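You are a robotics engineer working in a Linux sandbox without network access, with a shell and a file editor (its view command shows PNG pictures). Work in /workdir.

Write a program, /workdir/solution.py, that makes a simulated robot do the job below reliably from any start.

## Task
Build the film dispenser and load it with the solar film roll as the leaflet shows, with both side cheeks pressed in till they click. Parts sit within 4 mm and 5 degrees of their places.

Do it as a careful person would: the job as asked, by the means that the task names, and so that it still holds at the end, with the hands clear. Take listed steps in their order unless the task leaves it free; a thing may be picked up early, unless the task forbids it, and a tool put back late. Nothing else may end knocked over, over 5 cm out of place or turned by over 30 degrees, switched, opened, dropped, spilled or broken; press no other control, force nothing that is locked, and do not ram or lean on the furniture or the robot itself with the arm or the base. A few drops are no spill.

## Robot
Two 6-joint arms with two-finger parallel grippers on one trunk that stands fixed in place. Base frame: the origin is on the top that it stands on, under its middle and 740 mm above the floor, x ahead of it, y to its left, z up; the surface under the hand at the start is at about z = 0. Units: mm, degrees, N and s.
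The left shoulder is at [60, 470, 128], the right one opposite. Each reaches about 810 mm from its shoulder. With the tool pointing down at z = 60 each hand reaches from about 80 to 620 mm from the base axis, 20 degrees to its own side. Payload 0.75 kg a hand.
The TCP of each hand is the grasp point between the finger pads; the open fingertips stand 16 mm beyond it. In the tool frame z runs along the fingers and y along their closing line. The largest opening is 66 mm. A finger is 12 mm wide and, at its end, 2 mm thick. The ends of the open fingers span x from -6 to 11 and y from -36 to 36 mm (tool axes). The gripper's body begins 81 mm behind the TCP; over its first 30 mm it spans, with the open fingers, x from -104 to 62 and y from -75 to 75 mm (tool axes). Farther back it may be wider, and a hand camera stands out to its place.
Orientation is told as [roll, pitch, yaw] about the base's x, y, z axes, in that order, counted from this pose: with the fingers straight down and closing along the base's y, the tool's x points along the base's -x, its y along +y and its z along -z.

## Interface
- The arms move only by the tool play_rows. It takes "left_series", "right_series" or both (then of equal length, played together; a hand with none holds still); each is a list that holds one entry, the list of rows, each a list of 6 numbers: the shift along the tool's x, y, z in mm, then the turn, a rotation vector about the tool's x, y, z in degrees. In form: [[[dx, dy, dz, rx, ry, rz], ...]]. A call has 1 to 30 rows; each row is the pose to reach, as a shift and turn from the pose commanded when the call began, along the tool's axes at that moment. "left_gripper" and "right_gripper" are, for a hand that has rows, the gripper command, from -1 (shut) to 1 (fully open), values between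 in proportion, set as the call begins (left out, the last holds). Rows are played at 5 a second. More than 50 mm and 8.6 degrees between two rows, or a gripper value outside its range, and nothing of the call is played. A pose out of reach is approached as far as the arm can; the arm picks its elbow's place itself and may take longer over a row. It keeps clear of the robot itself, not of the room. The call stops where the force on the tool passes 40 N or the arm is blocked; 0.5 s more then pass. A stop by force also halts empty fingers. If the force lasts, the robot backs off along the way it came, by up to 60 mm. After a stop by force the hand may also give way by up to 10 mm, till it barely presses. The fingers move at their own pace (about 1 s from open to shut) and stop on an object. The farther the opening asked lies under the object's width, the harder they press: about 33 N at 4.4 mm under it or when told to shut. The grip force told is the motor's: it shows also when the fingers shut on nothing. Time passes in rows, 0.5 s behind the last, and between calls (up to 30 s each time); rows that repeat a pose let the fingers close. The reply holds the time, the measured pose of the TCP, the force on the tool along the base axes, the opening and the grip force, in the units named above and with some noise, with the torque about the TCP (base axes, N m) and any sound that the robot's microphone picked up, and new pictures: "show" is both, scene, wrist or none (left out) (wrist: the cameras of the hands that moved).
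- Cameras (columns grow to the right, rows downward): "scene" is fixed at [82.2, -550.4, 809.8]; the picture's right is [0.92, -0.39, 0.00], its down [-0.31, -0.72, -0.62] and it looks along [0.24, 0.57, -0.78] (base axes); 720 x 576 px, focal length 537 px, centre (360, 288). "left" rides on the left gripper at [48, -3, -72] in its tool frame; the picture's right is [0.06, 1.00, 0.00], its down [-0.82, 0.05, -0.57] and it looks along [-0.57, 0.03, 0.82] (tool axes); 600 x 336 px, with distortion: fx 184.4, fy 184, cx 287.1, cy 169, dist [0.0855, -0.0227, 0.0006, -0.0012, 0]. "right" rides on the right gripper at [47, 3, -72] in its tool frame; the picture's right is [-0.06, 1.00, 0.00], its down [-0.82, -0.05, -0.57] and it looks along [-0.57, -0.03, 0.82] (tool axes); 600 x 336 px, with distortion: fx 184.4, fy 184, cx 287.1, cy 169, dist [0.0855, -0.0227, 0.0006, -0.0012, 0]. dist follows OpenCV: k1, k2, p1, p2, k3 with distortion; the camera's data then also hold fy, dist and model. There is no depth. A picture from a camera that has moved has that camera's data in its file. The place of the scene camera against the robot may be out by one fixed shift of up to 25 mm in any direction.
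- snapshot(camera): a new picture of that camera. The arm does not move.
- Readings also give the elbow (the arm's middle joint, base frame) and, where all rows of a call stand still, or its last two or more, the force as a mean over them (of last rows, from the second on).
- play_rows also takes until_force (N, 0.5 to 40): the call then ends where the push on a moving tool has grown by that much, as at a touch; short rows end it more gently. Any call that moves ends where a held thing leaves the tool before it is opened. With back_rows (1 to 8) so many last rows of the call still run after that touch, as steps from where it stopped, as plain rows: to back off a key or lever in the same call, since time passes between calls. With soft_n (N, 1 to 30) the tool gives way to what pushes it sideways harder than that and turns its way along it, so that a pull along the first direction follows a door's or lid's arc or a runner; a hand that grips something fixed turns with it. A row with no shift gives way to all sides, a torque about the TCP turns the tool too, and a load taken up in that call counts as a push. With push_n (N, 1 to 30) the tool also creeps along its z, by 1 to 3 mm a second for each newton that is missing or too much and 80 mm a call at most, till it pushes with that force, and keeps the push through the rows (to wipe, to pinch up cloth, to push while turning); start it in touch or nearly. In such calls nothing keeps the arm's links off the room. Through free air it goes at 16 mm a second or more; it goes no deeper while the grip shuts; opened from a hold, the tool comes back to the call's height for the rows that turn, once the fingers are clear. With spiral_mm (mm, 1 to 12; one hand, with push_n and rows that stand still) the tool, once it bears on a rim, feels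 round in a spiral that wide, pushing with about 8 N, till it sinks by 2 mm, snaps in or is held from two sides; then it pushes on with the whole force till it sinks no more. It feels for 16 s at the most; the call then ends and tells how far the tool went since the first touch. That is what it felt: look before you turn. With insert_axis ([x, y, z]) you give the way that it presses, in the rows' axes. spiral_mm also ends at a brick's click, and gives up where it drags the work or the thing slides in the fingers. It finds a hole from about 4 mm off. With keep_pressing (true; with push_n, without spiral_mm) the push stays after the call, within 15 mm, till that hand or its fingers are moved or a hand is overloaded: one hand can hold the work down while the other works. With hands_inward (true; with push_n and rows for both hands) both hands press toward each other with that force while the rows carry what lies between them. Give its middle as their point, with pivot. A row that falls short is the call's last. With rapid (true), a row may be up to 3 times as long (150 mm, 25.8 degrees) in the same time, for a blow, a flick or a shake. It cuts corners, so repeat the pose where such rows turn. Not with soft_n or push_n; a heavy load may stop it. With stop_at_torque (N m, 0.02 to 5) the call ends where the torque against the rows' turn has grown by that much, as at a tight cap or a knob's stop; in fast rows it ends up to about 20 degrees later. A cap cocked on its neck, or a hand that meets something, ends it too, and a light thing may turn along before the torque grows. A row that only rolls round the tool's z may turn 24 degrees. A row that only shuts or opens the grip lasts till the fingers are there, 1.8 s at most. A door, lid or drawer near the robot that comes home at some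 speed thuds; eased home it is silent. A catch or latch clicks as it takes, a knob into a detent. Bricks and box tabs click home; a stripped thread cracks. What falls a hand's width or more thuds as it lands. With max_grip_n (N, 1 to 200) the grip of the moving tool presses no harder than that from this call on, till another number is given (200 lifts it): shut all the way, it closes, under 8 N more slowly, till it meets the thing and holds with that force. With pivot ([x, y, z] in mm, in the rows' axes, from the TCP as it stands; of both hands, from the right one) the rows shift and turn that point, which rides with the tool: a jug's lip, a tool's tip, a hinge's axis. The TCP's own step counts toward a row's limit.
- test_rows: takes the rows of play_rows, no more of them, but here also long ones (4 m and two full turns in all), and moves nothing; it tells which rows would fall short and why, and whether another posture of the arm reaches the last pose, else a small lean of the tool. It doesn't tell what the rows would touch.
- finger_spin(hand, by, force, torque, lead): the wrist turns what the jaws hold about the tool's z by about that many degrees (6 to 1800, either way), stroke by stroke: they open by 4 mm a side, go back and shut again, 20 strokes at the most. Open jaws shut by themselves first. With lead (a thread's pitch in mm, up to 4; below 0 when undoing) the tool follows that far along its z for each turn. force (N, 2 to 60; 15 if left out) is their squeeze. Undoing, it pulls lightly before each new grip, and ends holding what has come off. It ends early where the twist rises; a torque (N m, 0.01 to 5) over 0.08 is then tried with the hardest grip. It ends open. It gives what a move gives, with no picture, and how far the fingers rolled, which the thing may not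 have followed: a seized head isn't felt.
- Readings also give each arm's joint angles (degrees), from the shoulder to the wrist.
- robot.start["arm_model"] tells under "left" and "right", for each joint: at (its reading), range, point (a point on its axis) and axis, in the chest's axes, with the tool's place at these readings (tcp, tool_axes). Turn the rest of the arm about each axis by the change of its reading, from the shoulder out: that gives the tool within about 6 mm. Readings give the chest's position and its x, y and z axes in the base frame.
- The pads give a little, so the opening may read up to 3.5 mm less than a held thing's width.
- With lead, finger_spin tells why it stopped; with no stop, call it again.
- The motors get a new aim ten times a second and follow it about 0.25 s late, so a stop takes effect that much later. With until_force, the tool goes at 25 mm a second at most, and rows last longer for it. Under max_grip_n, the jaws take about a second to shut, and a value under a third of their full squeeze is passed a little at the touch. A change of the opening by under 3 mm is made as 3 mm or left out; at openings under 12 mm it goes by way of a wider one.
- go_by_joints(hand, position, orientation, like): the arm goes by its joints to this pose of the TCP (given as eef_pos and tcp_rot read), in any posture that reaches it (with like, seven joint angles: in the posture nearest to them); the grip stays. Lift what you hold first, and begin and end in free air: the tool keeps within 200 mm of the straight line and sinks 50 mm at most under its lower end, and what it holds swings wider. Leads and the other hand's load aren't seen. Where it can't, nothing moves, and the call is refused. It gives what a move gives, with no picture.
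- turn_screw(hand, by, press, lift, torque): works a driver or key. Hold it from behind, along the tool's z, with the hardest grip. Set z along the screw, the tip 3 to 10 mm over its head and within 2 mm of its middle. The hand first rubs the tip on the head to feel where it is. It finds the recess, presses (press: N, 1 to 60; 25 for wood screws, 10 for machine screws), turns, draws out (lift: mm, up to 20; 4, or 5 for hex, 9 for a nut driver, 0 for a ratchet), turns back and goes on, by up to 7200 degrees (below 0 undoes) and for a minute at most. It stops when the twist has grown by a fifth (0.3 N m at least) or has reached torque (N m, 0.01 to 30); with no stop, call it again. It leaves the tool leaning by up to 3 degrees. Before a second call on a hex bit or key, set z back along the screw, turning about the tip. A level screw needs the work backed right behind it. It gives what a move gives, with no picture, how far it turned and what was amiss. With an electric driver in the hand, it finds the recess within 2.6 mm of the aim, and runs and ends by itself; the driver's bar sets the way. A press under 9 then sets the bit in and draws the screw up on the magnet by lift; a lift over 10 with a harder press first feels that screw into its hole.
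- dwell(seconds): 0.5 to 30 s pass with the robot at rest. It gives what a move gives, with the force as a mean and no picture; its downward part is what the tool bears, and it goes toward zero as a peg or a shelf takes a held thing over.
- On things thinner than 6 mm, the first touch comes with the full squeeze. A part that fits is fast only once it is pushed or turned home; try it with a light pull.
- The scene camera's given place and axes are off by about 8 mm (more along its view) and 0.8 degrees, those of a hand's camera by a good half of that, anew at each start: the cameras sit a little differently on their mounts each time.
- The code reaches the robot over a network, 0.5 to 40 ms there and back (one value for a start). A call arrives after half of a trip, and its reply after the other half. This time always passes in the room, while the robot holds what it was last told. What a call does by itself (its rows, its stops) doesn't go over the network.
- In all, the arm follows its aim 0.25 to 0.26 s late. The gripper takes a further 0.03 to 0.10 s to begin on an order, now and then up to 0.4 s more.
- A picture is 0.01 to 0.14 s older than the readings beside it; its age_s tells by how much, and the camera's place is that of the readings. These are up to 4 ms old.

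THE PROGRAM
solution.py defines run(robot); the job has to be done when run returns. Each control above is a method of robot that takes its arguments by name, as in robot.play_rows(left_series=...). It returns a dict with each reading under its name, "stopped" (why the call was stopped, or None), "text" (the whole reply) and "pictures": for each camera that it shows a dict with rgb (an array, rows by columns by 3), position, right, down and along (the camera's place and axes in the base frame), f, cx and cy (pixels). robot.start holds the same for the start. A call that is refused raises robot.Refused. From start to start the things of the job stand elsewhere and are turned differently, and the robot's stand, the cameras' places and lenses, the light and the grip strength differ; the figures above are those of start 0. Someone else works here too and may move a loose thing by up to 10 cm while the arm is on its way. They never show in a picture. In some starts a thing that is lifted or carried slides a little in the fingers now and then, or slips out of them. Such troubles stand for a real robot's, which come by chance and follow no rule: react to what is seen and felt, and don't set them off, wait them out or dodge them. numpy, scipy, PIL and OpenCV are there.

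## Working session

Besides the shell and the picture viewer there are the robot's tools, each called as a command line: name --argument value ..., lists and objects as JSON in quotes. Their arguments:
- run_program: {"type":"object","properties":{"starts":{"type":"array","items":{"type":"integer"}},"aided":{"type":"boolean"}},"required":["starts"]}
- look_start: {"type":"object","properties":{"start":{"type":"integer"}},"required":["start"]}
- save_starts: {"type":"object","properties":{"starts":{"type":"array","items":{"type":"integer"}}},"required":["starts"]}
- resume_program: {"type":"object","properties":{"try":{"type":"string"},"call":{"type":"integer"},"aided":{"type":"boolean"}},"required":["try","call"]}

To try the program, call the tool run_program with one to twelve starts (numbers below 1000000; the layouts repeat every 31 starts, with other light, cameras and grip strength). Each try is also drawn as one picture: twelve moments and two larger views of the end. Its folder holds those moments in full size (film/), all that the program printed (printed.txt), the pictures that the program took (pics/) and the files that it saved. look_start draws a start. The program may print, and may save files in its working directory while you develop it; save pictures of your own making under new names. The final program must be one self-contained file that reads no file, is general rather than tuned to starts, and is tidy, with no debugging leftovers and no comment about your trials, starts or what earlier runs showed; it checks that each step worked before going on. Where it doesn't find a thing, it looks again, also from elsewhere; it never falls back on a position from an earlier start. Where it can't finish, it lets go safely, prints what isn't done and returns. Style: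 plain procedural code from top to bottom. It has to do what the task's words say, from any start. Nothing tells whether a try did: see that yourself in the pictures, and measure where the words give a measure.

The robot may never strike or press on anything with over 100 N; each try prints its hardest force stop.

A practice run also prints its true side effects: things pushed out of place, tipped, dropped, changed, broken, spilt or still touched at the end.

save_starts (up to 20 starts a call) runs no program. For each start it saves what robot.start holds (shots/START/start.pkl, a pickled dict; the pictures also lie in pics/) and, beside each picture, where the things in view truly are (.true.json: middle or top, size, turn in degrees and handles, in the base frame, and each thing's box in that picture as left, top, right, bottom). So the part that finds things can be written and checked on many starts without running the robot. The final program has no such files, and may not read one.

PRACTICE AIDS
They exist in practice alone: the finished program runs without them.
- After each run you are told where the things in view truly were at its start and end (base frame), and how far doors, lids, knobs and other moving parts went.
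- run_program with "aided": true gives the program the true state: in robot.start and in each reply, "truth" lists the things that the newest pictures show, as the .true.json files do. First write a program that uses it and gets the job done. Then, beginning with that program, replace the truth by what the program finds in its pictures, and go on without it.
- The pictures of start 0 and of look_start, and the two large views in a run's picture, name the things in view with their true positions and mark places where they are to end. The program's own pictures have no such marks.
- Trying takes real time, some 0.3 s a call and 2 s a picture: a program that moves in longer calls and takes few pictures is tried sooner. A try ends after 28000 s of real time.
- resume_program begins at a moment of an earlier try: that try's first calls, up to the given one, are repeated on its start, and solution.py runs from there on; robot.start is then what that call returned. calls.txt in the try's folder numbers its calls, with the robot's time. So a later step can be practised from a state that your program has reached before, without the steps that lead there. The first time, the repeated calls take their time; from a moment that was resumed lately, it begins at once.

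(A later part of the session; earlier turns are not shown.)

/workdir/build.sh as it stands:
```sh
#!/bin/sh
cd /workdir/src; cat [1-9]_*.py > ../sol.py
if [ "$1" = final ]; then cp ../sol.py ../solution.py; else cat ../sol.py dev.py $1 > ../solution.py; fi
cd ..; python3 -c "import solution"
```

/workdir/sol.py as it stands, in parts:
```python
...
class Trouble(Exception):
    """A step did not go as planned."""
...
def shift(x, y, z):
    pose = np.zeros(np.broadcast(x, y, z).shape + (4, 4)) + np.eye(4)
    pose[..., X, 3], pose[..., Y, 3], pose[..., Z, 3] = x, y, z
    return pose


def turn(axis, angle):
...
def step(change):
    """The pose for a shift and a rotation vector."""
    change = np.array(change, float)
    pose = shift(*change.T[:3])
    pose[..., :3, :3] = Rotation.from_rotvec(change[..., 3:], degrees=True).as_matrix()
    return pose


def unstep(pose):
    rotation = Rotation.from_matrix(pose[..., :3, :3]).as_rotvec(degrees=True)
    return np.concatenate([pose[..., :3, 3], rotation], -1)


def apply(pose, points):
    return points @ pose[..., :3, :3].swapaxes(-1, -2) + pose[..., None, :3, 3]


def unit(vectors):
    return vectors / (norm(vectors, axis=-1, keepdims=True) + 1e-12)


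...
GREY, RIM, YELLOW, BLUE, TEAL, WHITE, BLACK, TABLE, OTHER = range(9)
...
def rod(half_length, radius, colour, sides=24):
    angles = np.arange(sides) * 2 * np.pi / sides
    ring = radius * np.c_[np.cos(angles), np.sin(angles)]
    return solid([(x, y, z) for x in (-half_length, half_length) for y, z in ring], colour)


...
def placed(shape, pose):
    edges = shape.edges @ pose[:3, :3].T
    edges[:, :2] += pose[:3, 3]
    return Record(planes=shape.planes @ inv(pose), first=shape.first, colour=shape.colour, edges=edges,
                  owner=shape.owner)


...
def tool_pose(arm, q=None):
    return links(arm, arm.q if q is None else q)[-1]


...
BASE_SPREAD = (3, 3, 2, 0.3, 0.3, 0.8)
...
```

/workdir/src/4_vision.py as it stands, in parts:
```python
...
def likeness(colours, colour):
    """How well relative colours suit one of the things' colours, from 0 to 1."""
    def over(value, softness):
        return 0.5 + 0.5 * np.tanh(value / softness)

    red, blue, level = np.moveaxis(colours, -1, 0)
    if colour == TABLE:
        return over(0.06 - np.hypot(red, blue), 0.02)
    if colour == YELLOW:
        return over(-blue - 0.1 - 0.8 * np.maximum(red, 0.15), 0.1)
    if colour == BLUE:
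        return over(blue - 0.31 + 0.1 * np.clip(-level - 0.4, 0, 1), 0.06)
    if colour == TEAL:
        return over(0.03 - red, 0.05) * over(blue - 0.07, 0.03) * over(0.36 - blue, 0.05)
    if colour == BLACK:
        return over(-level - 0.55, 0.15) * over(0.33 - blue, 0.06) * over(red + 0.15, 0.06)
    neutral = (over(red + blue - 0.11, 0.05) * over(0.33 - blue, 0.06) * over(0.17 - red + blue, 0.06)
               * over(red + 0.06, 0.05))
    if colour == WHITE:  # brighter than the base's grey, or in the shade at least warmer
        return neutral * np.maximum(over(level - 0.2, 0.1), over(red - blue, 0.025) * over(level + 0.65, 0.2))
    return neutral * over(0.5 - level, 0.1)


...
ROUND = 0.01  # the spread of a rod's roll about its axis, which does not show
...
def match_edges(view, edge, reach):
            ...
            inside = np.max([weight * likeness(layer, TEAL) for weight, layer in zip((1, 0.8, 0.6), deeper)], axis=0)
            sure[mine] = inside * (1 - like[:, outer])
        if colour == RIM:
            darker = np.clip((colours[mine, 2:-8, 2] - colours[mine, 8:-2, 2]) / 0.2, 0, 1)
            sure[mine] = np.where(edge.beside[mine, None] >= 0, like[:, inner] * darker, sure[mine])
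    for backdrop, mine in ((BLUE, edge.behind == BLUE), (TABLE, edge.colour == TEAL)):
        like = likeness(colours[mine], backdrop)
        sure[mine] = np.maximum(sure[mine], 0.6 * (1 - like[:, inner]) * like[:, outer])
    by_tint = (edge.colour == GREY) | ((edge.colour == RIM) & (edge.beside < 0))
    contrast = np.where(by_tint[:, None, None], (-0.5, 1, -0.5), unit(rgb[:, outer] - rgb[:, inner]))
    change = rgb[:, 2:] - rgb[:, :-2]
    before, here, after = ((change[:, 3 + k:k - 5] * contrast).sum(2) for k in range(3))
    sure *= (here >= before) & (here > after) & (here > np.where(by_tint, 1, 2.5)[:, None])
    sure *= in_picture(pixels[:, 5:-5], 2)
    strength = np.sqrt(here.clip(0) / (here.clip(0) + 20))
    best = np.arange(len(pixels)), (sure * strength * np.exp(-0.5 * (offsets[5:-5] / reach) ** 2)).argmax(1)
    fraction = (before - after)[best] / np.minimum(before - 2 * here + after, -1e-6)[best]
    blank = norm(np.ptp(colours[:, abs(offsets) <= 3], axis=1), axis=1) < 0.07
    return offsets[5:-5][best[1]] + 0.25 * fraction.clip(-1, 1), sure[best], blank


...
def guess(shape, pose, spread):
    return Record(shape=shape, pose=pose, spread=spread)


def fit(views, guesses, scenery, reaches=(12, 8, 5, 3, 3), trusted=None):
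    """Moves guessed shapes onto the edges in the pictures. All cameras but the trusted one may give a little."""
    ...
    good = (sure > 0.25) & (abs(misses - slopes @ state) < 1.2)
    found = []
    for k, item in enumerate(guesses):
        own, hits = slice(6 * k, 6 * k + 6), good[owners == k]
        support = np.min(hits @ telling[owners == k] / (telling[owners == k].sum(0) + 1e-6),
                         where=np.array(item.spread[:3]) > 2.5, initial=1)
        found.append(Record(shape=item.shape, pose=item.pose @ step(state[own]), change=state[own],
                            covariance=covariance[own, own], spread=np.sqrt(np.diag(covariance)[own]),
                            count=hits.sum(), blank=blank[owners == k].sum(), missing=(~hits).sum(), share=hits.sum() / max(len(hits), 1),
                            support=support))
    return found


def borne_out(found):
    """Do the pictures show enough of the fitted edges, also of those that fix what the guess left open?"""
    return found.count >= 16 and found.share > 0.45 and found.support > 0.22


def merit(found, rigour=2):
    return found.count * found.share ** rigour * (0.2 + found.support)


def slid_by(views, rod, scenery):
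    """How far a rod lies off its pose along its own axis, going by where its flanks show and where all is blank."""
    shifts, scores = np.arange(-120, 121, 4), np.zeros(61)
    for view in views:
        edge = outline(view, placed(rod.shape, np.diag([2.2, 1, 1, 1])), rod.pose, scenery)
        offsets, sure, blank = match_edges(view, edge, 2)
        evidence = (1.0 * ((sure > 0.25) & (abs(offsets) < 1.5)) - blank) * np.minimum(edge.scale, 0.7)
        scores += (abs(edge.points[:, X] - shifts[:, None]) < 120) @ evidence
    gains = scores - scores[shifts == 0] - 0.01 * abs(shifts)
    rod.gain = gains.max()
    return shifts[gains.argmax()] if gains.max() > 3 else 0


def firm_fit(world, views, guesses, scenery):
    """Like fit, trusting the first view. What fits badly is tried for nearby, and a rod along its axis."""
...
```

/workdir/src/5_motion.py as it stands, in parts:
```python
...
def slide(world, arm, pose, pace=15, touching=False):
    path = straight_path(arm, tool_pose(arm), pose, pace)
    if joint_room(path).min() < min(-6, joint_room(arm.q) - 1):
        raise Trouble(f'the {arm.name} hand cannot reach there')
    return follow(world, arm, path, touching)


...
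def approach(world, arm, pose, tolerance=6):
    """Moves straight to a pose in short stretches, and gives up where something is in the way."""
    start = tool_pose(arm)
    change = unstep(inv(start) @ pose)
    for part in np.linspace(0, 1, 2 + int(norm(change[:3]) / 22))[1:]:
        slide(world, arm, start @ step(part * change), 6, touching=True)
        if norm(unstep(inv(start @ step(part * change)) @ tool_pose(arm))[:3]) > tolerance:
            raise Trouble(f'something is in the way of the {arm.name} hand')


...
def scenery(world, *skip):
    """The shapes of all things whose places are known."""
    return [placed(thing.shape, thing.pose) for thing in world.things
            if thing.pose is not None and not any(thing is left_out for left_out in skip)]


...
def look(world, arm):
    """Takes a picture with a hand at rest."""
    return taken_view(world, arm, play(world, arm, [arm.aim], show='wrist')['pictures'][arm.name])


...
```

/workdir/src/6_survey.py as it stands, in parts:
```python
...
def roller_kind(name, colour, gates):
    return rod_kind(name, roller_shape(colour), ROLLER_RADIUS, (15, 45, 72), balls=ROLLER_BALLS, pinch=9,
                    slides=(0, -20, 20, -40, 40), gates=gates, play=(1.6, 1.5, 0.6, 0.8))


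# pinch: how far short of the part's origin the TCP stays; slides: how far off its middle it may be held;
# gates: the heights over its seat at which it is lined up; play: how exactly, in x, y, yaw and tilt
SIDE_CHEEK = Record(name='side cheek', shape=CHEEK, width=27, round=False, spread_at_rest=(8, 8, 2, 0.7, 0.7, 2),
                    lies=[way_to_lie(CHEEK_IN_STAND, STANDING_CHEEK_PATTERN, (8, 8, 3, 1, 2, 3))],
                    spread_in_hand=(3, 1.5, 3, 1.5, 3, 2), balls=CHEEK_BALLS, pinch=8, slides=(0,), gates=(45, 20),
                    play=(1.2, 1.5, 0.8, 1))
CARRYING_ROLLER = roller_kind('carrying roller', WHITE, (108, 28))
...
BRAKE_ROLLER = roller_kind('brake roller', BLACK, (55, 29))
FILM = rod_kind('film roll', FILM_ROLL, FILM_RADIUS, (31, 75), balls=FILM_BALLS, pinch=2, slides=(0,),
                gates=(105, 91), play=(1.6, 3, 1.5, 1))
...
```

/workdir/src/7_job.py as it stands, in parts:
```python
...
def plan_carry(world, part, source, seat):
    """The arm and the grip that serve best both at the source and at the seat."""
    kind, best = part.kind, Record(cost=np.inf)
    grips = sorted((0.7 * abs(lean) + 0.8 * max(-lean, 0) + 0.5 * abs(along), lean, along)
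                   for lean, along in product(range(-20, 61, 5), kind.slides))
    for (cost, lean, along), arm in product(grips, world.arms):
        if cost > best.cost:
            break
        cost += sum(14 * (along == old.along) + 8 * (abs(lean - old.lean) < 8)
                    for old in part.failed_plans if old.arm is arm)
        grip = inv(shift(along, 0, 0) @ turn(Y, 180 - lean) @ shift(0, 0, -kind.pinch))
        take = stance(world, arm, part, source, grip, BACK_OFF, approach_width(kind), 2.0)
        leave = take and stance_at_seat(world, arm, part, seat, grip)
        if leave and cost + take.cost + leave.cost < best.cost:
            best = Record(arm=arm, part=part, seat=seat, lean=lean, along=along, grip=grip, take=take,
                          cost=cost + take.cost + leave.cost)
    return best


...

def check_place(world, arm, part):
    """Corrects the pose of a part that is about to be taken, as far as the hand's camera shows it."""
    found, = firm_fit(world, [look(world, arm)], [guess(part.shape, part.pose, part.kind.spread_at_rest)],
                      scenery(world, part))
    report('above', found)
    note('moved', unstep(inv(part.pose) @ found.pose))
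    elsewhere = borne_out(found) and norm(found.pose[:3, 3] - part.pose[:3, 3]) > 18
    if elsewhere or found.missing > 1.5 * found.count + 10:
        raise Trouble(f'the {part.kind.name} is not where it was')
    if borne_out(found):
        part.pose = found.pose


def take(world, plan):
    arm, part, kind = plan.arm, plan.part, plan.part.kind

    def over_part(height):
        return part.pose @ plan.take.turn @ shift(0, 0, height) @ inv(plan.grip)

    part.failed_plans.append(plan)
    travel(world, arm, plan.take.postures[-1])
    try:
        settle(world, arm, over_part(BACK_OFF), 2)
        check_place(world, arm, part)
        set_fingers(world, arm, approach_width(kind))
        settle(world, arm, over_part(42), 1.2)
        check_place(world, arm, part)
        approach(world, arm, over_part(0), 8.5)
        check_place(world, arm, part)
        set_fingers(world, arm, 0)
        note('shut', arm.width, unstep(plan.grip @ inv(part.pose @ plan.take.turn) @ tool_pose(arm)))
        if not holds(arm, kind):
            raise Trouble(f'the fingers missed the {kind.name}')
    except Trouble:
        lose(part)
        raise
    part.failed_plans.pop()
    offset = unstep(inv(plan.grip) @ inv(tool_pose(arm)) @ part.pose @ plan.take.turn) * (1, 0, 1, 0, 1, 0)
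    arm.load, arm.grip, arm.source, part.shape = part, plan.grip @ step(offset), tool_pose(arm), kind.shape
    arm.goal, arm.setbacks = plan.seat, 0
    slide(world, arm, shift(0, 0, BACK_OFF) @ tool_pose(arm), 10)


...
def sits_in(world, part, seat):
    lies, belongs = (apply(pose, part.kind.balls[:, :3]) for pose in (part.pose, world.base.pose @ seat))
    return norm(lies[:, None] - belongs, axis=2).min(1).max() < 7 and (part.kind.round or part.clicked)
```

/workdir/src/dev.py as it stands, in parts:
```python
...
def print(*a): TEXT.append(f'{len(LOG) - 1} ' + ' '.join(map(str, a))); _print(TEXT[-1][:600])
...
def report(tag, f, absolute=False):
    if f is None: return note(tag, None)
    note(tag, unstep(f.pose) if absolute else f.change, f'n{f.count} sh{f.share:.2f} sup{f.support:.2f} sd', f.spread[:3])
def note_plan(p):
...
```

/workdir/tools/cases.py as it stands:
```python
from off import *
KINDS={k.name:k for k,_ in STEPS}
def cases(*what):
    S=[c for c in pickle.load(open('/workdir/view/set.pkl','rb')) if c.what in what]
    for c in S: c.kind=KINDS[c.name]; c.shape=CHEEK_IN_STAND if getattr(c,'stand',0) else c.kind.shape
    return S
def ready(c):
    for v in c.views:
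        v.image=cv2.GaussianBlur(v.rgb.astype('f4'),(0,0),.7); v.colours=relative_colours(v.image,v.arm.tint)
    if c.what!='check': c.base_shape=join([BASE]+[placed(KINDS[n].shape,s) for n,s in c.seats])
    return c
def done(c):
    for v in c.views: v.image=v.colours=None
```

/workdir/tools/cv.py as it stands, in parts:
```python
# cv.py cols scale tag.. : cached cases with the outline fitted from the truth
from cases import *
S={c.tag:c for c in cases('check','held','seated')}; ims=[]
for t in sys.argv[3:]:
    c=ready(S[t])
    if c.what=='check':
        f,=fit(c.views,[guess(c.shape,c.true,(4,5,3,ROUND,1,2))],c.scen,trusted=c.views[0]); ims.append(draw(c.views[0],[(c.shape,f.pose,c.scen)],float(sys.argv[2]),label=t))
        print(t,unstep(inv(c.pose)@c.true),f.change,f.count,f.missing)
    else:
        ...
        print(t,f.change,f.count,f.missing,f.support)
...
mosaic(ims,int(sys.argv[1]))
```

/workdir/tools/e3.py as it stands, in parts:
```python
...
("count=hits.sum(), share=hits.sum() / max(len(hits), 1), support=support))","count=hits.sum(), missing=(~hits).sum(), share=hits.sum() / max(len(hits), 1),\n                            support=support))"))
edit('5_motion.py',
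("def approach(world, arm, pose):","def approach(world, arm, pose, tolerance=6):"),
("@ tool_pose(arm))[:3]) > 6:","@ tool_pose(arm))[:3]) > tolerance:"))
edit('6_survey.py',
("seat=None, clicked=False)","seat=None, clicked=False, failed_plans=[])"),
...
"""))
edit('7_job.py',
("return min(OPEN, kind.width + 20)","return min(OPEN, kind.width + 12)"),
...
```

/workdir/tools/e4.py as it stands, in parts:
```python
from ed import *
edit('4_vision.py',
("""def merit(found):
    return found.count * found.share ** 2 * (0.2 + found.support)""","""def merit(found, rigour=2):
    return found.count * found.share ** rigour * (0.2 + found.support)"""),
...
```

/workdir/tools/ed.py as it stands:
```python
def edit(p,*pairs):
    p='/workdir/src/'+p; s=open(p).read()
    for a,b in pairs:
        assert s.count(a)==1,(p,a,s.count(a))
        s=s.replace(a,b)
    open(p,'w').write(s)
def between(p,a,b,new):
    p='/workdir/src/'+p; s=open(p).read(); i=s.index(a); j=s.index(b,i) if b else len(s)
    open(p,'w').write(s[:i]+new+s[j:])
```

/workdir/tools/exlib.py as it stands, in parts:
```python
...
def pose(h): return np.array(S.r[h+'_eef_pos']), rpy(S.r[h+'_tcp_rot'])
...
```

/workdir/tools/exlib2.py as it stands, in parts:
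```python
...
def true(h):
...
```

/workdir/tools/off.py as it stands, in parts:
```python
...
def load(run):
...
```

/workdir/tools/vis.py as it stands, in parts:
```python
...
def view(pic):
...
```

```bash
cd /workdir/tools; cat > t8.py <<'EOF'
# t8.py name : plain fits of the cached cases of one kind, per run
from cases import *
from multiprocessing import Pool
import itertools
def job(i):
    c=ready(S[i])
    if c.what=='check':
        e=unstep(inv(c.pose)@c.true); t=c.true@shift(0,-e[1],0)
        f,=fit(c.views,[guess(c.shape,t,c.kind.spread_at_rest)],c.scen,trusted=c.views[0]); e=unstep(inv(t)@f.pose)
    else:
        tb=c.true_base@turn(Z,unstep(inv(c.true_base)@c.base)[5]); p=c.pose@shift(unstep(inv(c.pose)@c.base@inv(tb)@c.true)[0],0,0)
        f,g=fit(c.views,[guess(c.shape,p,c.kind.spread_in_hand),guess(c.base_shape,c.base,BASE_SPREAD)],c.scen,trusted=c.views[0])
        tb=c.true_base@turn(Z,unstep(inv(c.true_base)@g.pose)[5]); e=np.r_[(inv(g.pose)@f.pose)[:3,3]-(inv(tb)@c.true)[:3,3],0,0,0]
    done(c); return c.tag,c.what,np.r_[f.count,f.share,f.support,e[:3]]
S=[c for c in cases(*sys.argv[2:]) if c.name.startswith(sys.argv[1]) and (c.what!='check' or norm(unstep(inv(c.pose)@c.true)[[1,5]])<20)]
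with Pool(2) as P: R=P.map(job,range(len(S)),4)
for what in sys.argv[2:]:
  for k,g in itertools.groupby([r for r in R if r[1]==what and r[2][0]>0],lambda r:r[0].split(':')[0]):
    A=np.array([r[2] for r in g]); print(what,k,len(A),'share min/med',A[:,1].min().round(2),np.median(A[:,1]).round(2),'sup',A[:,2].min().round(2),np.median(A[:,2]).round(2),'err mean',A[:,3:].mean(0).round(1),'max',abs(A[:,3:]).max(0).round(1))
EOF
export OMP_NUM_THREADS=1 OPENBLAS_NUM_THREADS=1; python3 t8.py brake check held; python3 - <<'EOF'
from ed import *
edit('4_vision.py',
("        return over(-level - 0.55, 0.15) * over(0.33 - blue, 0.06) * over(red + 0.15, 0.06)","        return over(-level - 0.45, 0.15) * over(0.33 - blue, 0.06) * over(red + blue - 0.11, 0.05)"),
("""    by_tint = (edge.colour == GREY) | ((edge.colour == RIM) & (edge.beside < 0))
    contrast = np.where(by_tint[:, None, None], (-0.5, 1, -0.5), unit(rgb[:, outer] - rgb[:, inner]))
""","""    by_tint = (edge.colour == GREY) | ((edge.colour == RIM) & (edge.beside < 0))  # against shade on the table
    by_tint = by_tint[:, None] | ((edge.colour == BLACK)[:, None] & (likeness(colours[:, outer], TABLE) > 0.4))
    contrast = np.where(by_tint[..., None], (-0.5, 1, -0.5), unit(rgb[:, outer] - rgb[:, inner]))
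"""),
("(here > np.where(by_tint, 1, 2.5)[:, None])","(here > np.where(by_tint, 1, 2.5))"))
EOF
../build.sh; echo; python3 t8.py brake check held
```

```text
check 5_0 9 share min/med 0.55 0.8 sup 0.08 0.79 err mean [ 1.8  0.3 -0. ] max [2.7 0.8 0.6]
check 5_1 13 share min/med 0.49 0.67 sup 0.0 0.08 err mean [1.1 0.2 0.5] max [4.6 1.1 1.1]
check 5_10 14 share min/med 0.5 0.7 sup 0.01 0.19 err mean [-0.3 -0.3  1.6] max [3.8 1.4 3. ]
check 5_11 6 share min/med 0.51 0.81 sup 0.17 0.81 err mean [1.3 0.5 0.2] max [2.8 1.7 0.4]
check 5_3 7 share min/med 0.36 0.48 sup 0.0 0.44 err mean [-2.7 -1.5  0.7] max [7.  2.5 2.9]
check 5_30 18 share min/med 0.53 0.72 sup 0.07 0.58 err mean [0.2 0.2 0.5] max [1.2 1.  1.1]
check 5_4 19 share min/med 0.53 0.7 sup 0.0 0.16 err mean [ 0.5  0.1 -0.3] max [2.5 1.7 0.8]
check 5_5 17 share min/med 0.56 0.75 sup 0.0 0.39 err mean [-0.9 -0.3 -0.1] max [4.8 1.4 0.8]
check 5_6 18 share min/med 0.44 0.62 sup 0.0 0.0 err mean [ 0.1 -0.5 -0.6] max [2.8 1.7 2.5]
check 5_7 14 share min/med 0.46 0.66 sup 0.0 0.06 err mean [ 0.3 -0.4  1.5] max [0.7 1.4 3. ]
check 5_8 7 share min/med 0.19 0.32 sup 0.0 0.19 err mean [-7.5  0.5 -1.3] max [13.3  4.6  3.4]
check 5_9 3 share min/med 0.59 0.83 sup 0.58 0.82 err mean [0.9 0.5 0.7] max [1.3 1.1 1.2]
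held 5_0 9 share min/med 0.83 0.84 sup 0.55 0.65 err mean [-0.7 -0.4 -0.2] max [1.8 1.1 0.9]
held 5_1 4 share min/med 0.76 0.77 sup 0.66 0.69 err mean [-0.4 -0.4  1. ] max [0.9 1.2 1.5]
held 5_10 2 share min/med 0.86 0.89 sup 0.86 0.87 err mean [ 1.8 -0.   2.4] max [1.9 0.5 3.2]
held 5_11 3 share min/med 0.81 0.85 sup 0.63 0.66 err mean [ 1.4 -0.  -0.2] max [2.  0.5 0.6]
held 5_3 3 share min/med 0.88 0.9 sup 0.83 0.88 err mean [-1.2 -0.4 -0.3] max [1.8 0.6 0.5]
held 5_30 4 share min/med 0.71 0.79 sup 0.66 0.67 err mean [-1.3  0.2  1.7] max [1.5 0.3 2.6]
held 5_4 6 share min/med 0.86 0.89 sup 0.78 0.91 err mean [-0.   0.3  0.4] max [0.5 0.9 0.7]
held 5_5 3 share min/med 0.9 0.94 sup 0.93 0.93 err mean [ 0.7 -0.   0.2] max [1.  0.3 0.5]
held 5_6 12 share min/med 0.52 0.69 sup 0.58 0.71 err mean [0.3 1.2 0.6] max [1.4 2.9 2.5]
held 5_7 4 share min/med 0.74 0.92 sup 0.73 0.9 err mean [-1.1  0.8  2. ] max [2.6 1.4 2.7]
held 5_8 4 share min/med 0.74 0.8 sup 0.65 0.68 err mean [-1.2 -1.7  1. ] max [1.4 2.1 2. ]
held 5_9 5 share min/med 0.87 0.94 sup 0.86 0.91 err mean [-0.4 -0.4  0.6] max [0.7 0.7 1.1]
held 4_12 3 share min/med 0.82 0.83 sup 0.67 0.68 err mean [ 1.4 -0.7  1.6] max [1.7 1.1 1.8]
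held 4_2 2 share min/med 0.78 0.79 sup 0.59 0.6 err mean [-1.3 -0.5  0.8] max [1.3 1.  1. ]

check 5_0 9 share min/med 0.61 0.76 sup 0.09 0.75 err mean [ 1.4  0.3 -0.1] max [2.6 0.8 0.6]
check 5_1 13 share min/med 0.49 0.71 sup 0.0 0.46 err mean [1.5 0.2 0.5] max [4.6 1.1 1.2]
check 5_10 14 share min/med 0.48 0.74 sup 0.18 0.67 err mean [-0.9 -0.3  1.7] max [4.1 1.4 3.1]
check 5_11 6 share min/med 0.65 0.75 sup 0.49 0.73 err mean [1.1 0.5 0.1] max [2.2 1.7 0.3]
check 5_3 7 share min/med 0.73 0.85 sup 0.09 0.77 err mean [-1.6  0.6 -0. ] max [2.9 2.  0.8]
check 5_30 18 share min/med 0.62 0.8 sup 0.17 0.74 err mean [0.2 0.2 0.5] max [1.4 1.  1.1]
check 5_4 19 share min/med 0.53 0.75 sup 0.0 0.56 err mean [ 0.5  0.1 -0.3] max [3.9 1.7 1. ]
check 5_5 17 share min/med 0.64 0.79 sup 0.03 0.44 err mean [ 0.7 -0.3 -0.4] max [3.1 1.4 0.8]
check 5_6 18 share min/med 0.47 0.67 sup 0.0 0.0 err mean [-0.1 -0.6 -0.4] max [1.1 1.6 0.9]
check 5_7 14 share min/med 0.61 0.84 sup 0.02 0.67 err mean [ 1.3 -0.4  1.4] max [2.7 1.4 3. ]
check 5_8 7 share min/med 0.73 0.85 sup 0.0 0.65 err mean [-11.    0.7  -1.5] max [14.4  1.5  2.4]
check 5_9 3 share min/med 0.59 0.75 sup 0.56 0.72 err mean [0.9 0.5 0.7] max [1.4 1.1 1.4]
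held 5_0 9 share min/med 0.83 0.91 sup 0.6 0.69 err mean [-0.7 -0.4 -0.1] max [1.8 1.1 0.8]
held 5_1 4 share min/med 0.74 0.76 sup 0.65 0.68 err mean [-0.5 -0.7  1.2] max [1.2 1.1 1.6]
held 5_10 2 share min/med 0.87 0.9 sup 0.77 0.78 err mean [1.8 0.  2.5] max [1.9 0.5 3.3]
held 5_11 3 share min/med 0.83 0.85 sup 0.76 0.76 err mean [ 1.2 -0.1  0.2] max [1.9 0.6 0.5]
held 5_3 3 share min/med 0.88 0.9 sup 0.49 0.72 err mean [-1.1 -0.3 -0.2] max [1.5 0.5 0.3]
held 5_30 4 share min/med 0.8 0.86 sup 0.6 0.7 err mean [-1.3  0.2  1.8] max [1.6 0.3 2.4]
held 5_4 6 share min/med 0.85 0.87 sup 0.83 0.88 err mean [-0.1  0.3  0.5] max [0.5 0.9 0.7]
held 5_5 3 share min/med 0.91 0.93 sup 0.93 0.94 err mean [ 0.7 -0.   0.3] max [0.9 0.3 0.5]
held 5_6 12 share min/med 0.48 0.6 sup 0.52 0.63 err mean [0.2 0.8 1. ] max [1.6 2.2 2.4]
held 5_7 4 share min/med 0.83 0.91 sup 0.82 0.89 err mean [-0.6  0.6  2. ] max [0.7 0.9 2.4]
held 5_8 4 share min/med 0.76 0.84 sup 0.64 0.7 err mean [-1.5 -1.4  0.9] max [1.9 2.1 1.3]
held 5_9 5 share min/med 0.91 0.93 sup 0.87 0.91 err mean [-0.3 -0.4  0.8] max [0.6 0.7 1.2]
held 4_12 3 share min/med 0.87 0.88 sup 0.73 0.75 err mean [ 1.4 -0.8  1.7] max [1.7 1.2 1.9]
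held 4_2 2 share min/med 0.8 0.81 sup 0.59 0.6 err mean [-1.1 -0.4  1. ] max [1.3 0.8 1.3]
```

```bash
cd /workdir/tools; cat > t5.py <<'EOF'
from cases import *
from multiprocessing import Pool
OFF=[(0,0,0),(0,8,0),(0,-12,0),(0,16,0),(8,-8,2),(-12,5,-2)]
def job(i):
    c=ready(S[i]); out=[]
    e=unstep(inv(c.pose)@c.true); t=c.true@shift(0,-e[1],0) if c.kind.round else c.pose
    f0,=fit(c.views,[guess(c.shape,t,(4,5,3,ROUND if c.kind.round else .5,1,2))],c.scen,trusted=c.views[0])
    p=f0.pose; r=np.random.default_rng(i)
    for d in OFF:
        g=p@shift(d[0],d[1],0)@turn(Z,d[2])@step(r.normal(0,1,6)*(1,1,1,0,.3,.4))
        for reaches in((12,8,5,3,3),(24,16,10,6,3,3)):
            f,=fit(c.views,[guess(c.shape,g,c.kind.spread_at_rest)],c.scen,reaches,trusted=c.views[0])
            out.append((f.count,f.missing,f.blank,*unstep(inv(p)@f.pose)))
    h=norm((inv(p)@c.views[0].camera)[1:3,3]); done(c); return c.tag,c.name,h,np.array(out)
S=[c for c in cases('check') if norm(unstep(inv(c.pose)@c.true)[[1,5]])<20][::2]
with Pool(2) as P: R=P.map(job,range(len(S)),8)
A=np.array([r[3] for r in R]); H=np.array([r[2] for r in R]); N=np.array([r[1] for r in R])
for name in KINDS:
  for lo,hi in((0,115),(115,300)):
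    k=(H>=lo)&(H<hi)&(A[:,0,0]>15)&(N==name)
    if not k.any(): continue
    ok=(abs(A[...,4])<2)&(abs(A[...,5])<3)&(abs(A[...,8])<1.5)&((abs(A[...,3])<3)|(name!='side cheek')); al=A[...,2]>.25*A[...,0]+5
    for j in(0,1): print(name[:5],lo,k.sum(),j,'ok',(ok&~al)[k,j::2].mean(0),'silent wrong',(~ok&~al)[k,j::2].mean(0))
EOF
export OMP_NUM_THREADS=1 OPENBLAS_NUM_THREADS=1; time python3 t5.py; cat plan.py
```

```text
side  0 18 0 ok [1.   0.61 0.11 0.   0.83 0.5 ] silent wrong [0. 0. 0. 0. 0. 0.]
side  0 18 1 ok [1.   1.   0.22 0.06 0.94 0.94] silent wrong [0. 0. 0. 0. 0. 0.]
side  115 18 0 ok [1.   1.   0.11 0.   1.   0.72] silent wrong [0.   0.   0.   0.   0.   0.17]
side  115 18 1 ok [1.   1.   0.78 0.06 1.   1.  ] silent wrong [0. 0. 0. 0. 0. 0.]
carry 0 21 0 ok [1.   1.   0.95 0.67 1.   1.  ] silent wrong [0. 0. 0. 0. 0. 0.]
carry 0 21 1 ok [1. 1. 1. 1. 1. 1.] silent wrong [0. 0. 0. 0. 0. 0.]
carry 115 18 0 ok [1.   1.   0.94 0.94 1.   0.94] silent wrong [0.   0.   0.   0.   0.   0.06]
carry 115 18 1 ok [1.   1.   1.   1.   1.   0.94] silent wrong [0.   0.   0.   0.   0.   0.06]
guide 0 22 0 ok [1.   1.   0.77 0.5  1.   1.  ] silent wrong [0. 0. 0. 0. 0. 0.]
guide 0 22 1 ok [1. 1. 1. 1. 1. 1.] silent wrong [0. 0. 0. 0. 0. 0.]
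guide 115 19 0 ok [1.   1.   1.   1.   1.   0.95] silent wrong [0.   0.   0.   0.   0.   0.05]
guide 115 19 1 ok [1.   1.   1.   1.   1.   0.95] silent wrong [0.   0.   0.   0.   0.   0.05]
film  0 2 0 ok [1. 1. 1. 0. 1. 1.] silent wrong [0. 0. 0. 0. 0. 0.]
film  0 2 1 ok [1.  0.5 1.  1.  1.  1. ] silent wrong [0. 0. 0. 0. 0. 0.]
film  115 13 0 ok [1.   1.   0.92 0.62 1.   1.  ] silent wrong [0.   0.   0.08 0.23 0.   0.  ]
film  115 13 1 ok [1. 1. 1. 1. 1. 1.] silent wrong [0. 0. 0. 0. 0. 0.]
brake 0 53 0 ok [1.   0.94 0.75 0.42 0.89 0.94] silent wrong [0.   0.06 0.08 0.04 0.04 0.06]
brake 0 53 1 ok [0.98 1.   0.94 0.85 0.94 0.98] silent wrong [0.02 0.   0.04 0.04 0.06 0.02]
brake 115 20 0 ok [1.   1.   1.   0.75 1.   0.95] silent wrong [0.   0.   0.   0.   0.   0.05]
brake 115 20 1 ok [1. 1. 1. 1. 1. 1.] silent wrong [0. 0. 0. 0. 0. 0.]
from off import *
for s in (map(int,sys.argv[1:]) if sys.argv[1:] else range(31)):
    w=new_world(Record(start=pickle.load(open(f'/workdir/shots/{s}/start.pkl','rb')))); w.truth=truth(s); t=time.time()
    for a in w.arms: a.q=TUCKED*1.
    w.base.pose=true_poses(w,'base')[0]; w.leaflet.pose=true_poses(w,'leaflet')[0]; used={}
    for p in w.parts:
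        k=used[p.kind.name]=used.get(p.kind.name,-1)+1; p.pose=true_poses(w,p.kind.name)[k]
    out=[]
    for kind,seats in STEPS:
      sh=SHOULDERS['right' if kind is SIDE_CHEEK else 'left']
      for seat in sorted(seats,key=lambda seat:-norm((w.base.pose@seat)[:3,3]-sh)):
        for _ in range(3):
            try:
                pl=choose_plan(w,kind,seat); p=pl.part; n=(pl.lean,pl.along,pl.take.turn,pl.take.turn)
                ro=lambda m:int(round(np.degrees(np.arcsin(m[2,1]))))
                out.append(f'{pl.arm.name[0]}{pl.cost:.0f}'+(f'({n[0]},{n[1]},{ro(n[2])},{ro(n[3])})' if pl.cost>25 else '')+'>'*(pl.seat is SPARE_NOTCHES))
                if pl.seat is not SPARE_NOTCHES: break
                p.pose=w.base.pose@SPARE_NOTCHES
            except Trouble: out.append('NONE'); p=next(p for p in w.parts if p.kind is kind and p.seat is None); break
        p.pose=None; p.seat=seat; w.base.shape=join([w.base.shape,placed(kind.shape,seat)])
    print(s,*out,f'{time.time()-t:.0f}s')
real	1m19.382s
user	2m31.796s
sys	0m1.105s
```

```bash
cd /workdir/tools; export OMP_NUM_THREADS=1 OPENBLAS_NUM_THREADS=1; (python3 plan.py $(seq 0 15) > /tmp/p1 &  python3 plan.py $(seq 16 30) > /tmp/p2; wait); cat /tmp/p1 /tmp/p2
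```

```text
0 r0 r0 l16 l8 l0 r0 l15 1s
1 r18 r0 r18 l18 l14 r0 l21 1s
2 r14 r0 l20 l8 l41(0,0,0,0)> r6 r0 l24 3s
3 r18 r0 l0 l0 l0 r0 l0 0s
4 r15 r0 l34(30,0,0,0) l27(20,0,0,0) l20 r0 l29(35,0,0,0) 3s
5 r10 r0 r18 l21 l22 r0 l28(40,0,0,0) 2s
6 r24 r0 r14 l25(30,0,0,0) l21 r4 l28(40,0,0,0) 2s
7 r0 r0 l33(5,0,0,0) l25(0,0,0,0) l19 r0 l37(45,0,0,0) 3s
8 r24 r0 r4 l4 l0 r4 l10 0s
9 r0 r0 r21 l17 r0 r0 l62(5,0,0,0) 3s
10 r0 r0 l29(0,0,0,0) l21 l16 r0 l43(45,0,0,0) 2s
11 r0 r0 r18 l9 l4 r0 l23 1s
12 r7 r0 l12 l0 l0 r0 l8 0s
13 r0 r0 l14 l10 l14 r0 l14 1s
14 r14 r0 l4 l0 l7 r0 l4 0s
15 r0 r0 r14 l31(0,0,0,0) r54(45,0,0,0) r0 r69(40,-40,-6,-6) 6s
16 r10 r0 l18 l14 l14 r4 l18 1s
17 r7 r0 l15 l4 l0 r0 l8 1s
18 r17 r0 l12 l4 l0 r0 l8 0s
19 r0 r0 l16 l4 l36(0,0,0,0)> r6 r0 l8 2s
20 r4 r0 l38(30,0,0,0) l35(30,0,0,0) r0 r0 l28(40,0,0,0) 3s
21 r2 r0 l16 l4 l36(0,0,0,0)> r6 r0 l8 2s
22 r0 r0 r14 l29(0,0,0,0) l21 r0 r69(40,-40,-6,-6) 6s
23 l28(40,0,0,0) r0 l0 l0 l0 l24 l0 0s
24 r10 r0 l50(30,0,0,0) l37(35,0,0,0) l47(45,0,0,0) r0 r14 4s
25 r21 r0 l7 l4 l0 r0 l10 0s
26 r14 r0 l16 l8 l37(0,0,0,0)> r7 r0 l15 2s
27 r14 r0 l20 l8 l41(0,0,0,0)> r6 r0 l26(0,0,0,0) 2s
28 r10 r0 l29(30,0,0,0) l21 l20 r0 l28(40,0,0,0) 2s
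29 r14 r0 l18 l14 r10 r0 l18 1s
30 r36(50,0,0,0) r0 l29(30,0,0,0) l20 l63(40,-20,0,0) r18 l24 4s
```

```bash
cd /workdir/tools; python3 - <<'EOF'
from ed import *
edit('4_vision.py',
("blank=blank[owners == k].sum(), missing=(~hits).sum(), share","blank=blank[owners == k].sum(), share"),
("    rod.gain = gains.max()\n",""),
("if gains.max() > 3 else 0","if gains.max() > 2.8 else 0"),
("""def merit(found, rigour=2):
    return found.count * found.share ** rigour * (0.2 + found.support)""","""def merit(found):
    return found.count * found.share ** 2 * (0.2 + found.support)"""))
edit('5_motion.py',
("""    start = tool_pose(arm)
    change = unstep(inv(start) @ pose)
    for part in np.linspace(0, 1, 2 + int(norm(change[:3]) / 22))[1:]:
        slide(world, arm, start @ step(part * change), 6, touching=True)
        if norm(unstep(inv(start @ step(part * change)) @ tool_pose(arm))[:3]) > tolerance:
            raise Trouble(f'something is in the way of the {arm.name} hand')
""","""    change = unstep(inv(tool_pose(arm)) @ pose)
    for goal in tool_pose(arm) @ step(np.linspace(0 * change, change, 2 + int(norm(change[:3]) / 22))[1:]):
        for _ in range(2):
            slide(world, arm, goal, 6, touching=True)
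            if norm((goal - tool_pose(arm))[:3, 3]) < tolerance:
                break
        else:
            raise Trouble(f'something is in the way of the {arm.name} hand')
"""))
edit('6_survey.py',
("slides=(0, -20, 20, -40, 40), gates","lean=50, slides=(0, -20, 20, -40, 40), gates"),
("# pinch: how far short of the part's origin the TCP stays; slides: how far off its middle it may be held;\n# gates: the heights over its seat at which it is lined up; play: how exactly, in x, y, yaw and tilt",
 "# pinch: how far short of the part's origin the TCP stays; lean: how far the hand may lean over it;\n# slides: how far off its middle it may be held; gates: the heights over its seat at which it is lined up;\n# play: how exactly, in x, y, yaw and tilt"),
("pinch=8, slides=(0,), gates=(45, 20),\n                    play=","pinch=8, lean=60, slides=(0,),\n                    gates=(45, 20), play="),
("pinch=2, slides=(0,),","pinch=2, lean=30, slides=(0,),"))
edit('7_job.py',
("range(-20, 61, 5)","range(-20, kind.lean + 1, 5)"))
between('7_job.py','def check_place','def take(','''def apart(part, pose, other):
    """How far the part would stick out of one pose if it lay at the other."""
    here, there = (apply(each, part.kind.balls[:, :3]) for each in (pose, other))
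    return norm(here[:, None] - there, axis=2).min(1).max()


def check_place(world, arm, part):
    """Corrects the pose of a part that is about to be taken, as far as the hand's camera shows it."""
    views, others = [look(world, arm)], scenery(world, part)
    found, = fit(views, [guess(part.shape, part.pose, part.kind.spread_at_rest)], others, (24, 16, 10, 6, 3, 3), views[0])
    report('above', found)
    if (found.blank > 0.25 * found.count + 5 or apart(part, found.pose, part.pose) > 22
            or part.kind.round and slid_by(views, found, others)):
        raise Trouble(f'the {part.kind.name} is not where it was')
    if found.count >= 25 and found.share > 0.45:
        part.pose = found.pose


''')
edit('7_job.py',
("""    lies, belongs = (apply(pose, part.kind.balls[:, :3]) for pose in (part.pose, world.base.pose @ seat))
    return norm(lies[:, None] - belongs, axis=2).min(1).max() < 7 and (part.kind.round or part.clicked)""",
"""    return apart(part, part.pose, world.base.pose @ seat) < 7 and (part.kind.round or part.clicked)"""))
EOF
sed -i "s/f'n{f.count} sh/f'n{f.count} b{f.blank} sh/" ../src/dev.py
../build.sh; cat > t9.py <<'EOF'
from cases import *
from multiprocessing import Pool
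OFF=[(0,0,0),(-70,0,0),(-35,0,0),(-18,0,0),(18,0,0),(35,0,0),(70,0,0),(4,-8,10)]
def job(i):
    c=ready(S[i]); out=[]; w=Record(random=np.random.default_rng(i))
    tb=c.true_base@turn(Z,unstep(inv(c.true_base)@c.base)[5]); p=c.pose@shift(unstep(inv(c.pose)@c.base@inv(tb)@c.true)[0],0,0)
    for d in OFF:
        f,g=firm_fit(w,c.views,[guess(c.shape,p@shift(d[0],0,d[1])@turn(Y,d[2]),c.kind.spread_in_hand),guess(c.base_shape,c.base,BASE_SPREAD)],c.scen)
        tb=c.true_base@turn(Z,unstep(inv(c.true_base)@g.pose)[5]); e=(inv(g.pose)@f.pose)[:3,3]-(inv(tb)@c.true)[:3,3]
        out.append(np.r_[borne_out(f),f.count,f.share,f.support,e])
    done(c); return c.tag,c.name,np.array(out)
S=cases('held')[::int(sys.argv[1])]
with Pool(2) as P: R=P.map(job,range(len(S)),2)
A=np.array([r[2] for r in R]); N=np.array([r[1] for r in R]); ok=norm(A[...,4:],axis=-1)<5; b=A[...,0]>0
for name in list(KINDS)[1:]:
    k=N==name; print(name[:5],k.sum(),'ok',(ok&b)[k].mean(0),'silent wrong',(~ok&b)[k].mean(0),'err',np.percentile(abs(A[k,0,4:]),[50,90,100],axis=0).ravel())
print([(R[i][0],R[i][1][:3],A[i,0].round(1)) for i in np.flatnonzero(~(ok&b)[:,0])])
pickle.dump(R,open('/workdir/view/prof.pkl','wb'))
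EOF
export OMP_NUM_THREADS=1 OPENBLAS_NUM_THREADS=1; time python3 t9.py 4
```

```text
carry 28 ok [1.   0.79 0.86 0.75 0.75 0.79 0.86 0.96] silent wrong [0.   0.11 0.11 0.25 0.25 0.18 0.04 0.04] err [0.95 0.65 0.39 1.72 1.28 1.27 2.57 1.94 2.53]
guide 13 ok [1.   0.77 1.   1.   0.92 0.92 0.92 1.  ] silent wrong [0.   0.08 0.   0.   0.08 0.   0.   0.  ] err [0.69 0.55 0.27 1.6  1.16 0.85 1.89 1.36 1.06]
film  18 ok [0.83 0.61 0.56 0.67 0.72 0.67 0.61 0.72] silent wrong [0.17 0.39 0.39 0.33 0.28 0.33 0.39 0.28] err [0.47 1.18 0.7  1.72 3.64 5.18 2.39 7.14 6.71]
brake 14 ok [1.   0.93 0.93 1.   0.93 0.93 0.93 0.93] silent wrong [0.   0.   0.07 0.   0.07 0.   0.   0.07] err [1.02 0.44 0.72 1.59 0.84 1.71 1.87 1.15 2.02]
[('5_5:447', 'fil', array([ 1. , 50. ,  0.7,  0.8,  2.4, -7.1,  6.7])), ('5_5:472', 'fil', array([ 1. , 51. ,  0.8,  0.7,  1.6, -5.4,  6.1])), ('5_5:575', 'fil', array([ 1. , 56. ,  0.9,  0.7, -0.3,  2.8, -4.8]))]
real	5m43.170s
user	10m52.451s
sys	0m1.653s
```

```bash
cd /workdir/tools; cat > t10.py <<'EOF'
from cases import *
from multiprocessing import Pool
OFF=(0,-24,-18,-12,12,18,24)
def job(i):
    c=ready(S[i]); out=[]
    tb=c.true_base@turn(Z,unstep(inv(c.true_base)@c.base)[5]); p=c.pose@shift(unstep(inv(c.pose)@c.base@inv(tb)@c.true)[0],0,0)
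    for d in OFF:
        f,g=fit(c.views,[guess(c.shape,p@shift(d,0,0),c.kind.spread_in_hand),guess(c.base_shape,c.base,BASE_SPREAD)],c.scen,trusted=c.views[0])
        tb=c.true_base@turn(Z,unstep(inv(c.true_base)@g.pose)[5]); e=(inv(g.pose)@f.pose)[:3,3]-(inv(tb)@c.true)[:3,3]
        out.append(np.r_[f.count,f.share,f.support,f.blank,e[0],merit(f)])
    done(c); return c.tag,c.name,np.array(out)
S=cases('held')[1::3]
with Pool(2) as P: R=P.map(job,range(len(S)),2)
pickle.dump(R,open('/workdir/view/prof.pkl','wb'))
A=np.array([r[2] for r in R]); bad=abs(A[...,4])>4.5
print('wrong share',bad.mean(0))
for lab,m in(('good',~bad),('bad',bad)): print(lab,m.sum(),'support',np.percentile(A[m][:,2],[0,3,10,50,90,97,100]),'blank',np.percentile(A[m][:,3],[0,3,10,50,90,97,100]))
r=A[...,5]/A[:,:1,5]; print('merit ratio of wrong',np.percentile(r[bad&~bad[:,:1]],[50,90,97,100]))
EOF
export OMP_NUM_THREADS=1 OPENBLAS_NUM_THREADS=1; time python3 t10.py
```

```text
wrong share [0.   0.79 0.39 0.19 0.18 0.49 0.86]
good 398 support [0.22 0.35 0.57 0.81 0.97 0.99 1.  ] blank [ 0.    0.    0.    0.    0.    5.09 19.  ]
bad 281 support [0.   0.   0.02 0.16 0.36 0.63 0.99] blank [ 0.  0.  0.  6. 17. 21. 31.]
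merit ratio of wrong [0.22 0.5  0.92 1.84]
real	2m51.805s
user	5m19.107s
sys	0m1.909s
```

```bash
cd /workdir/tools; python3 - <<'EOF'
from ed import *
between('4_vision.py','def firm_fit','    if all(found is before','''def best_near(views, found, offsets, spread, scenery):
    """The fit that does best when begun at some offsets from an earlier one. That one has a head start."""
    tries = [fit(views, [guess(found.shape, found.pose @ step(offset), spread)], scenery, trusted=views[0])[0]
             for offset in offsets]
    return max([found, *filter(borne_out, tries)], key=lambda each: merit(each) * (1.3 if each is found else 1))


def firm_fit(world, views, guesses, scenery):
    """Like fit, trusting the first view. What fits badly is tried for nearby, and a rod along its axis."""
    first, anew = fit(views, guesses, scenery, trusted=views[0]), []
    for item, found in zip(guesses, first):
        others = scenery + [placed(other.shape, other.pose) for other in first if other is not found]
        if not borne_out(found):
            wide = 3 * np.array(item.spread)
            offsets = world.random.normal(0, wide, (12, 6)) * np.linspace(0, 2, 12)[:, None] - found.change
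            found = best_near(views, found, offsets, wide, others)
        if item.spread[3] == ROUND:
            slid = slid_by(views, found, others)
            if slid or found.support < 0.6:
                offsets = np.outer(slid + np.arange(-26, 27, 13), np.eye(6)[X])
                found = best_near(views, found, offsets, (5, *item.spread[1:]), others)
        anew.append(found)
''')
EOF
../build.sh; export OMP_NUM_THREADS=1 OPENBLAS_NUM_THREADS=1; time python3 t9.py 5
```

```text
carry 23 ok [0.96 0.96 1.   0.96 0.96 1.   0.96 0.91] silent wrong [0.04 0.04 0.   0.04 0.04 0.   0.04 0.09] err [ 0.77  0.71  0.37  1.51  1.49  1.22 10.79  1.78  1.89]
guide 9 ok [1.   1.   1.   1.   1.   0.89 0.89 1.  ] silent wrong [0.   0.   0.   0.   0.   0.11 0.   0.  ] err [0.51 0.55 0.31 1.73 1.6  0.9  1.85 1.64 1.22]
film  16 ok [0.88 0.75 0.62 0.75 0.88 0.81 0.62 0.81] silent wrong [0.12 0.25 0.31 0.25 0.12 0.19 0.38 0.19] err [0.44 0.9  0.44 0.89 3.43 2.72 1.08 7.28 6.83]
brake 10 ok [1.  1.  0.9 1.  1.  1.  0.9 1. ] silent wrong [0.  0.  0.1 0.  0.  0.  0.  0. ] err [1.1  0.6  0.31 1.54 1.23 2.03 1.6  2.21 2.44]
[('5_5:460', 'fil', array([ 1. , 46. ,  0.7,  0.7,  0.1, -7.3,  6.8])), ('5_5:572', 'fil', array([ 1. , 50. ,  0.8,  0.8,  0.4,  3.9, -3.5])), ('5_9:166', 'car', array([  1. ,  94. ,   0.8,   0.8, -10.8,   0. ,  -0.1]))]
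real	5m24.534s
user	10m14.274s
sys	0m1.805s
```

```bash
cd /workdir/tools; python3 - <<'EOF'
from cases import *
R=pickle.load(open('/workdir/view/prof.pkl','rb'))
for t,n,A in R:
    bad=norm(A[:,4:],axis=1)>5
    if bad.any(): print(t,n[:4],'x err',A[:,4].round(),'sup',A[:,3].round(1),'yz',A[0,5:].round())
EOF
python3 cv.py 2 1.5 5_9:166
```

```text
5_1:360 film x err [-1. -1. -2. -1. -1. -1. -1. -1.] sup [0.8 0.8 0.8 0.8 0.9 0.9 0.8 0.8] yz [ 0. -0.]
5_30:220 carr x err [-0.  0. -0. -0. -0. -0. -0. -7.] sup [0.7 0.7 0.7 0.7 0.7 0.7 0.7 0.7] yz [0. 0.]
5_4:430 film x err [-1. -1. -2. -1. -1. -1. -1. -1.] sup [0.9 0.9 0.7 0.9 0.8 0.9 0.9 0.8] yz [1. 1.]
5_5:460 film x err [  0. -95. -40.   1.   2.  -3.  -0.  -1.] sup [0.7 0.8 0.  0.6 0.7 0.8 0.6 0.7] yz [-7.  7.]
5_5:572 film x err [ 0.  1.  1. -0.  1.  1.  0. -0.] sup [0.8 0.8 0.8 0.8 0.8 0.8 0.8 0.7] yz [ 4. -4.]
5_6:381 guid x err [-0.  3.  4.  4.  2.  7. 75.  3.] sup [0.9 0.9 0.9 0.9 0.9 0.9 0.  0.9] yz [-0. -1.]
5_6:436 film x err [  0.  -0.   0.   6.  -3. -11. -62.   3.] sup [0.6 0.6 0.6 0.4 0.7 0.6 0.3 0.6] yz [ 3. -0.]
5_6:474 film x err [ -0. -11.  -1. -11.  -1. -12. -11.  -1.] sup [0.9 0.8 0.8 0.8 0.9 0.7 0.8 0.8] yz [-1.  2.]
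5_6:776 brak x err [1. 1. 3. 1. 1. 1. 1. 1.] sup [0.7 0.6 0.6 0.6 0.6 0.6 0.6 0.6] yz [-0.  2.]
5_7:468 film x err [-1. -1.  1. -4. -1. -1. -1. -1.] sup [0.7 0.7 0.5 0.6 0.7 0.7 0.7 0.7] yz [-1.  2.]
5_8:427 brak x err [-2. -2. -1. -2.  0. -1. 69. -2.] sup [0.8 0.8 0.8 0.8 0.6 0.8 0.  0.8] yz [-1.  1.]
5_9:166 carr x err [-11. -13.   3. -14.  22.   3.  50.   6.] sup [0.8 0.4 0.6 0.4 0.3 0.6 0.2 0.4] yz [ 0. -0.]
5_9:329 film x err [-0. -1. -0. -1. -0. -0. -1. -0.] sup [0.9 0.8 0.9 0.9 0.9 0.9 0.8 0.9] yz [-1. -0.]
4_12:297 film x err [  1. -49.   1.   0.   1.   1.   2.   1.] sup [0.8 0.3 0.8 0.8 0.8 0.8 0.8 0.8] yz [-3.  0.]
4_2:459 film x err [-0. -0. -0. -0. -0. -0. 39. -0.] sup [0.8 0.8 0.8 0.8 0.8 0.8 0.4 0.8] yz [-0.  0.]Traceback (most recent call last):
  File "/workdir/tools/cv.py", line 11, in <module>
    print(t,f.change,f.count,f.missing,f.support)
                             ^^^^^^^^^
AttributeError: 'types.SimpleNamespace' object has no attribute 'missing'
```

View /workdir/view/c.png

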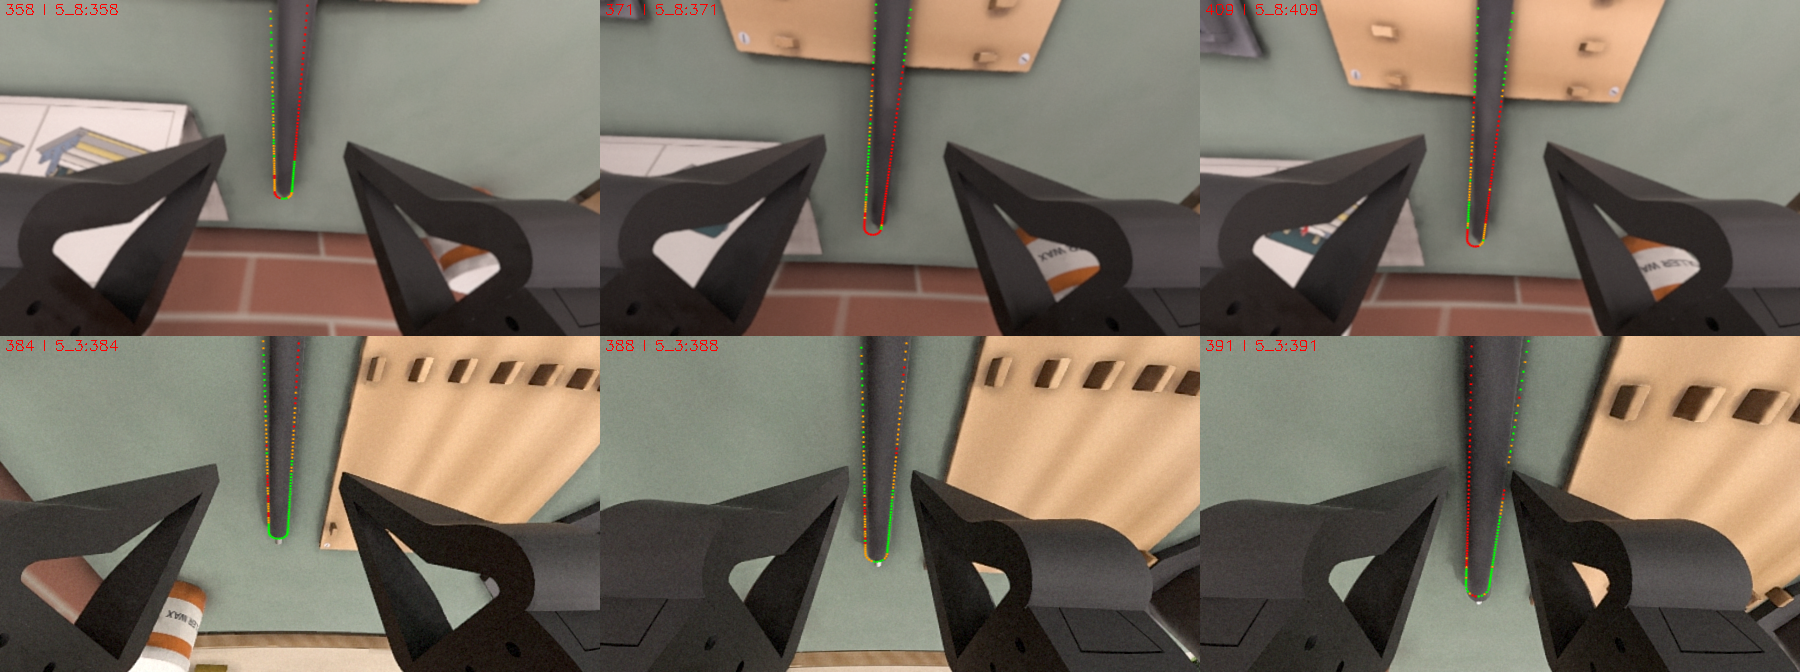

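```bash
cd /workdir/tools; sed -i 's/f.missing/f.blank/g' cv.py; python3 cv.py 2 1.5 5_9:166 5_6:474
```

```text
5_9:166 [ 3.15 -0.14  0.55 -0.    0.55 -0.29] 93 2 0.6009611145303577
5_6:474 [-0.23  0.47 -0.07  0.    0.1   0.11] 63 2.0 0.8608972925573893
```

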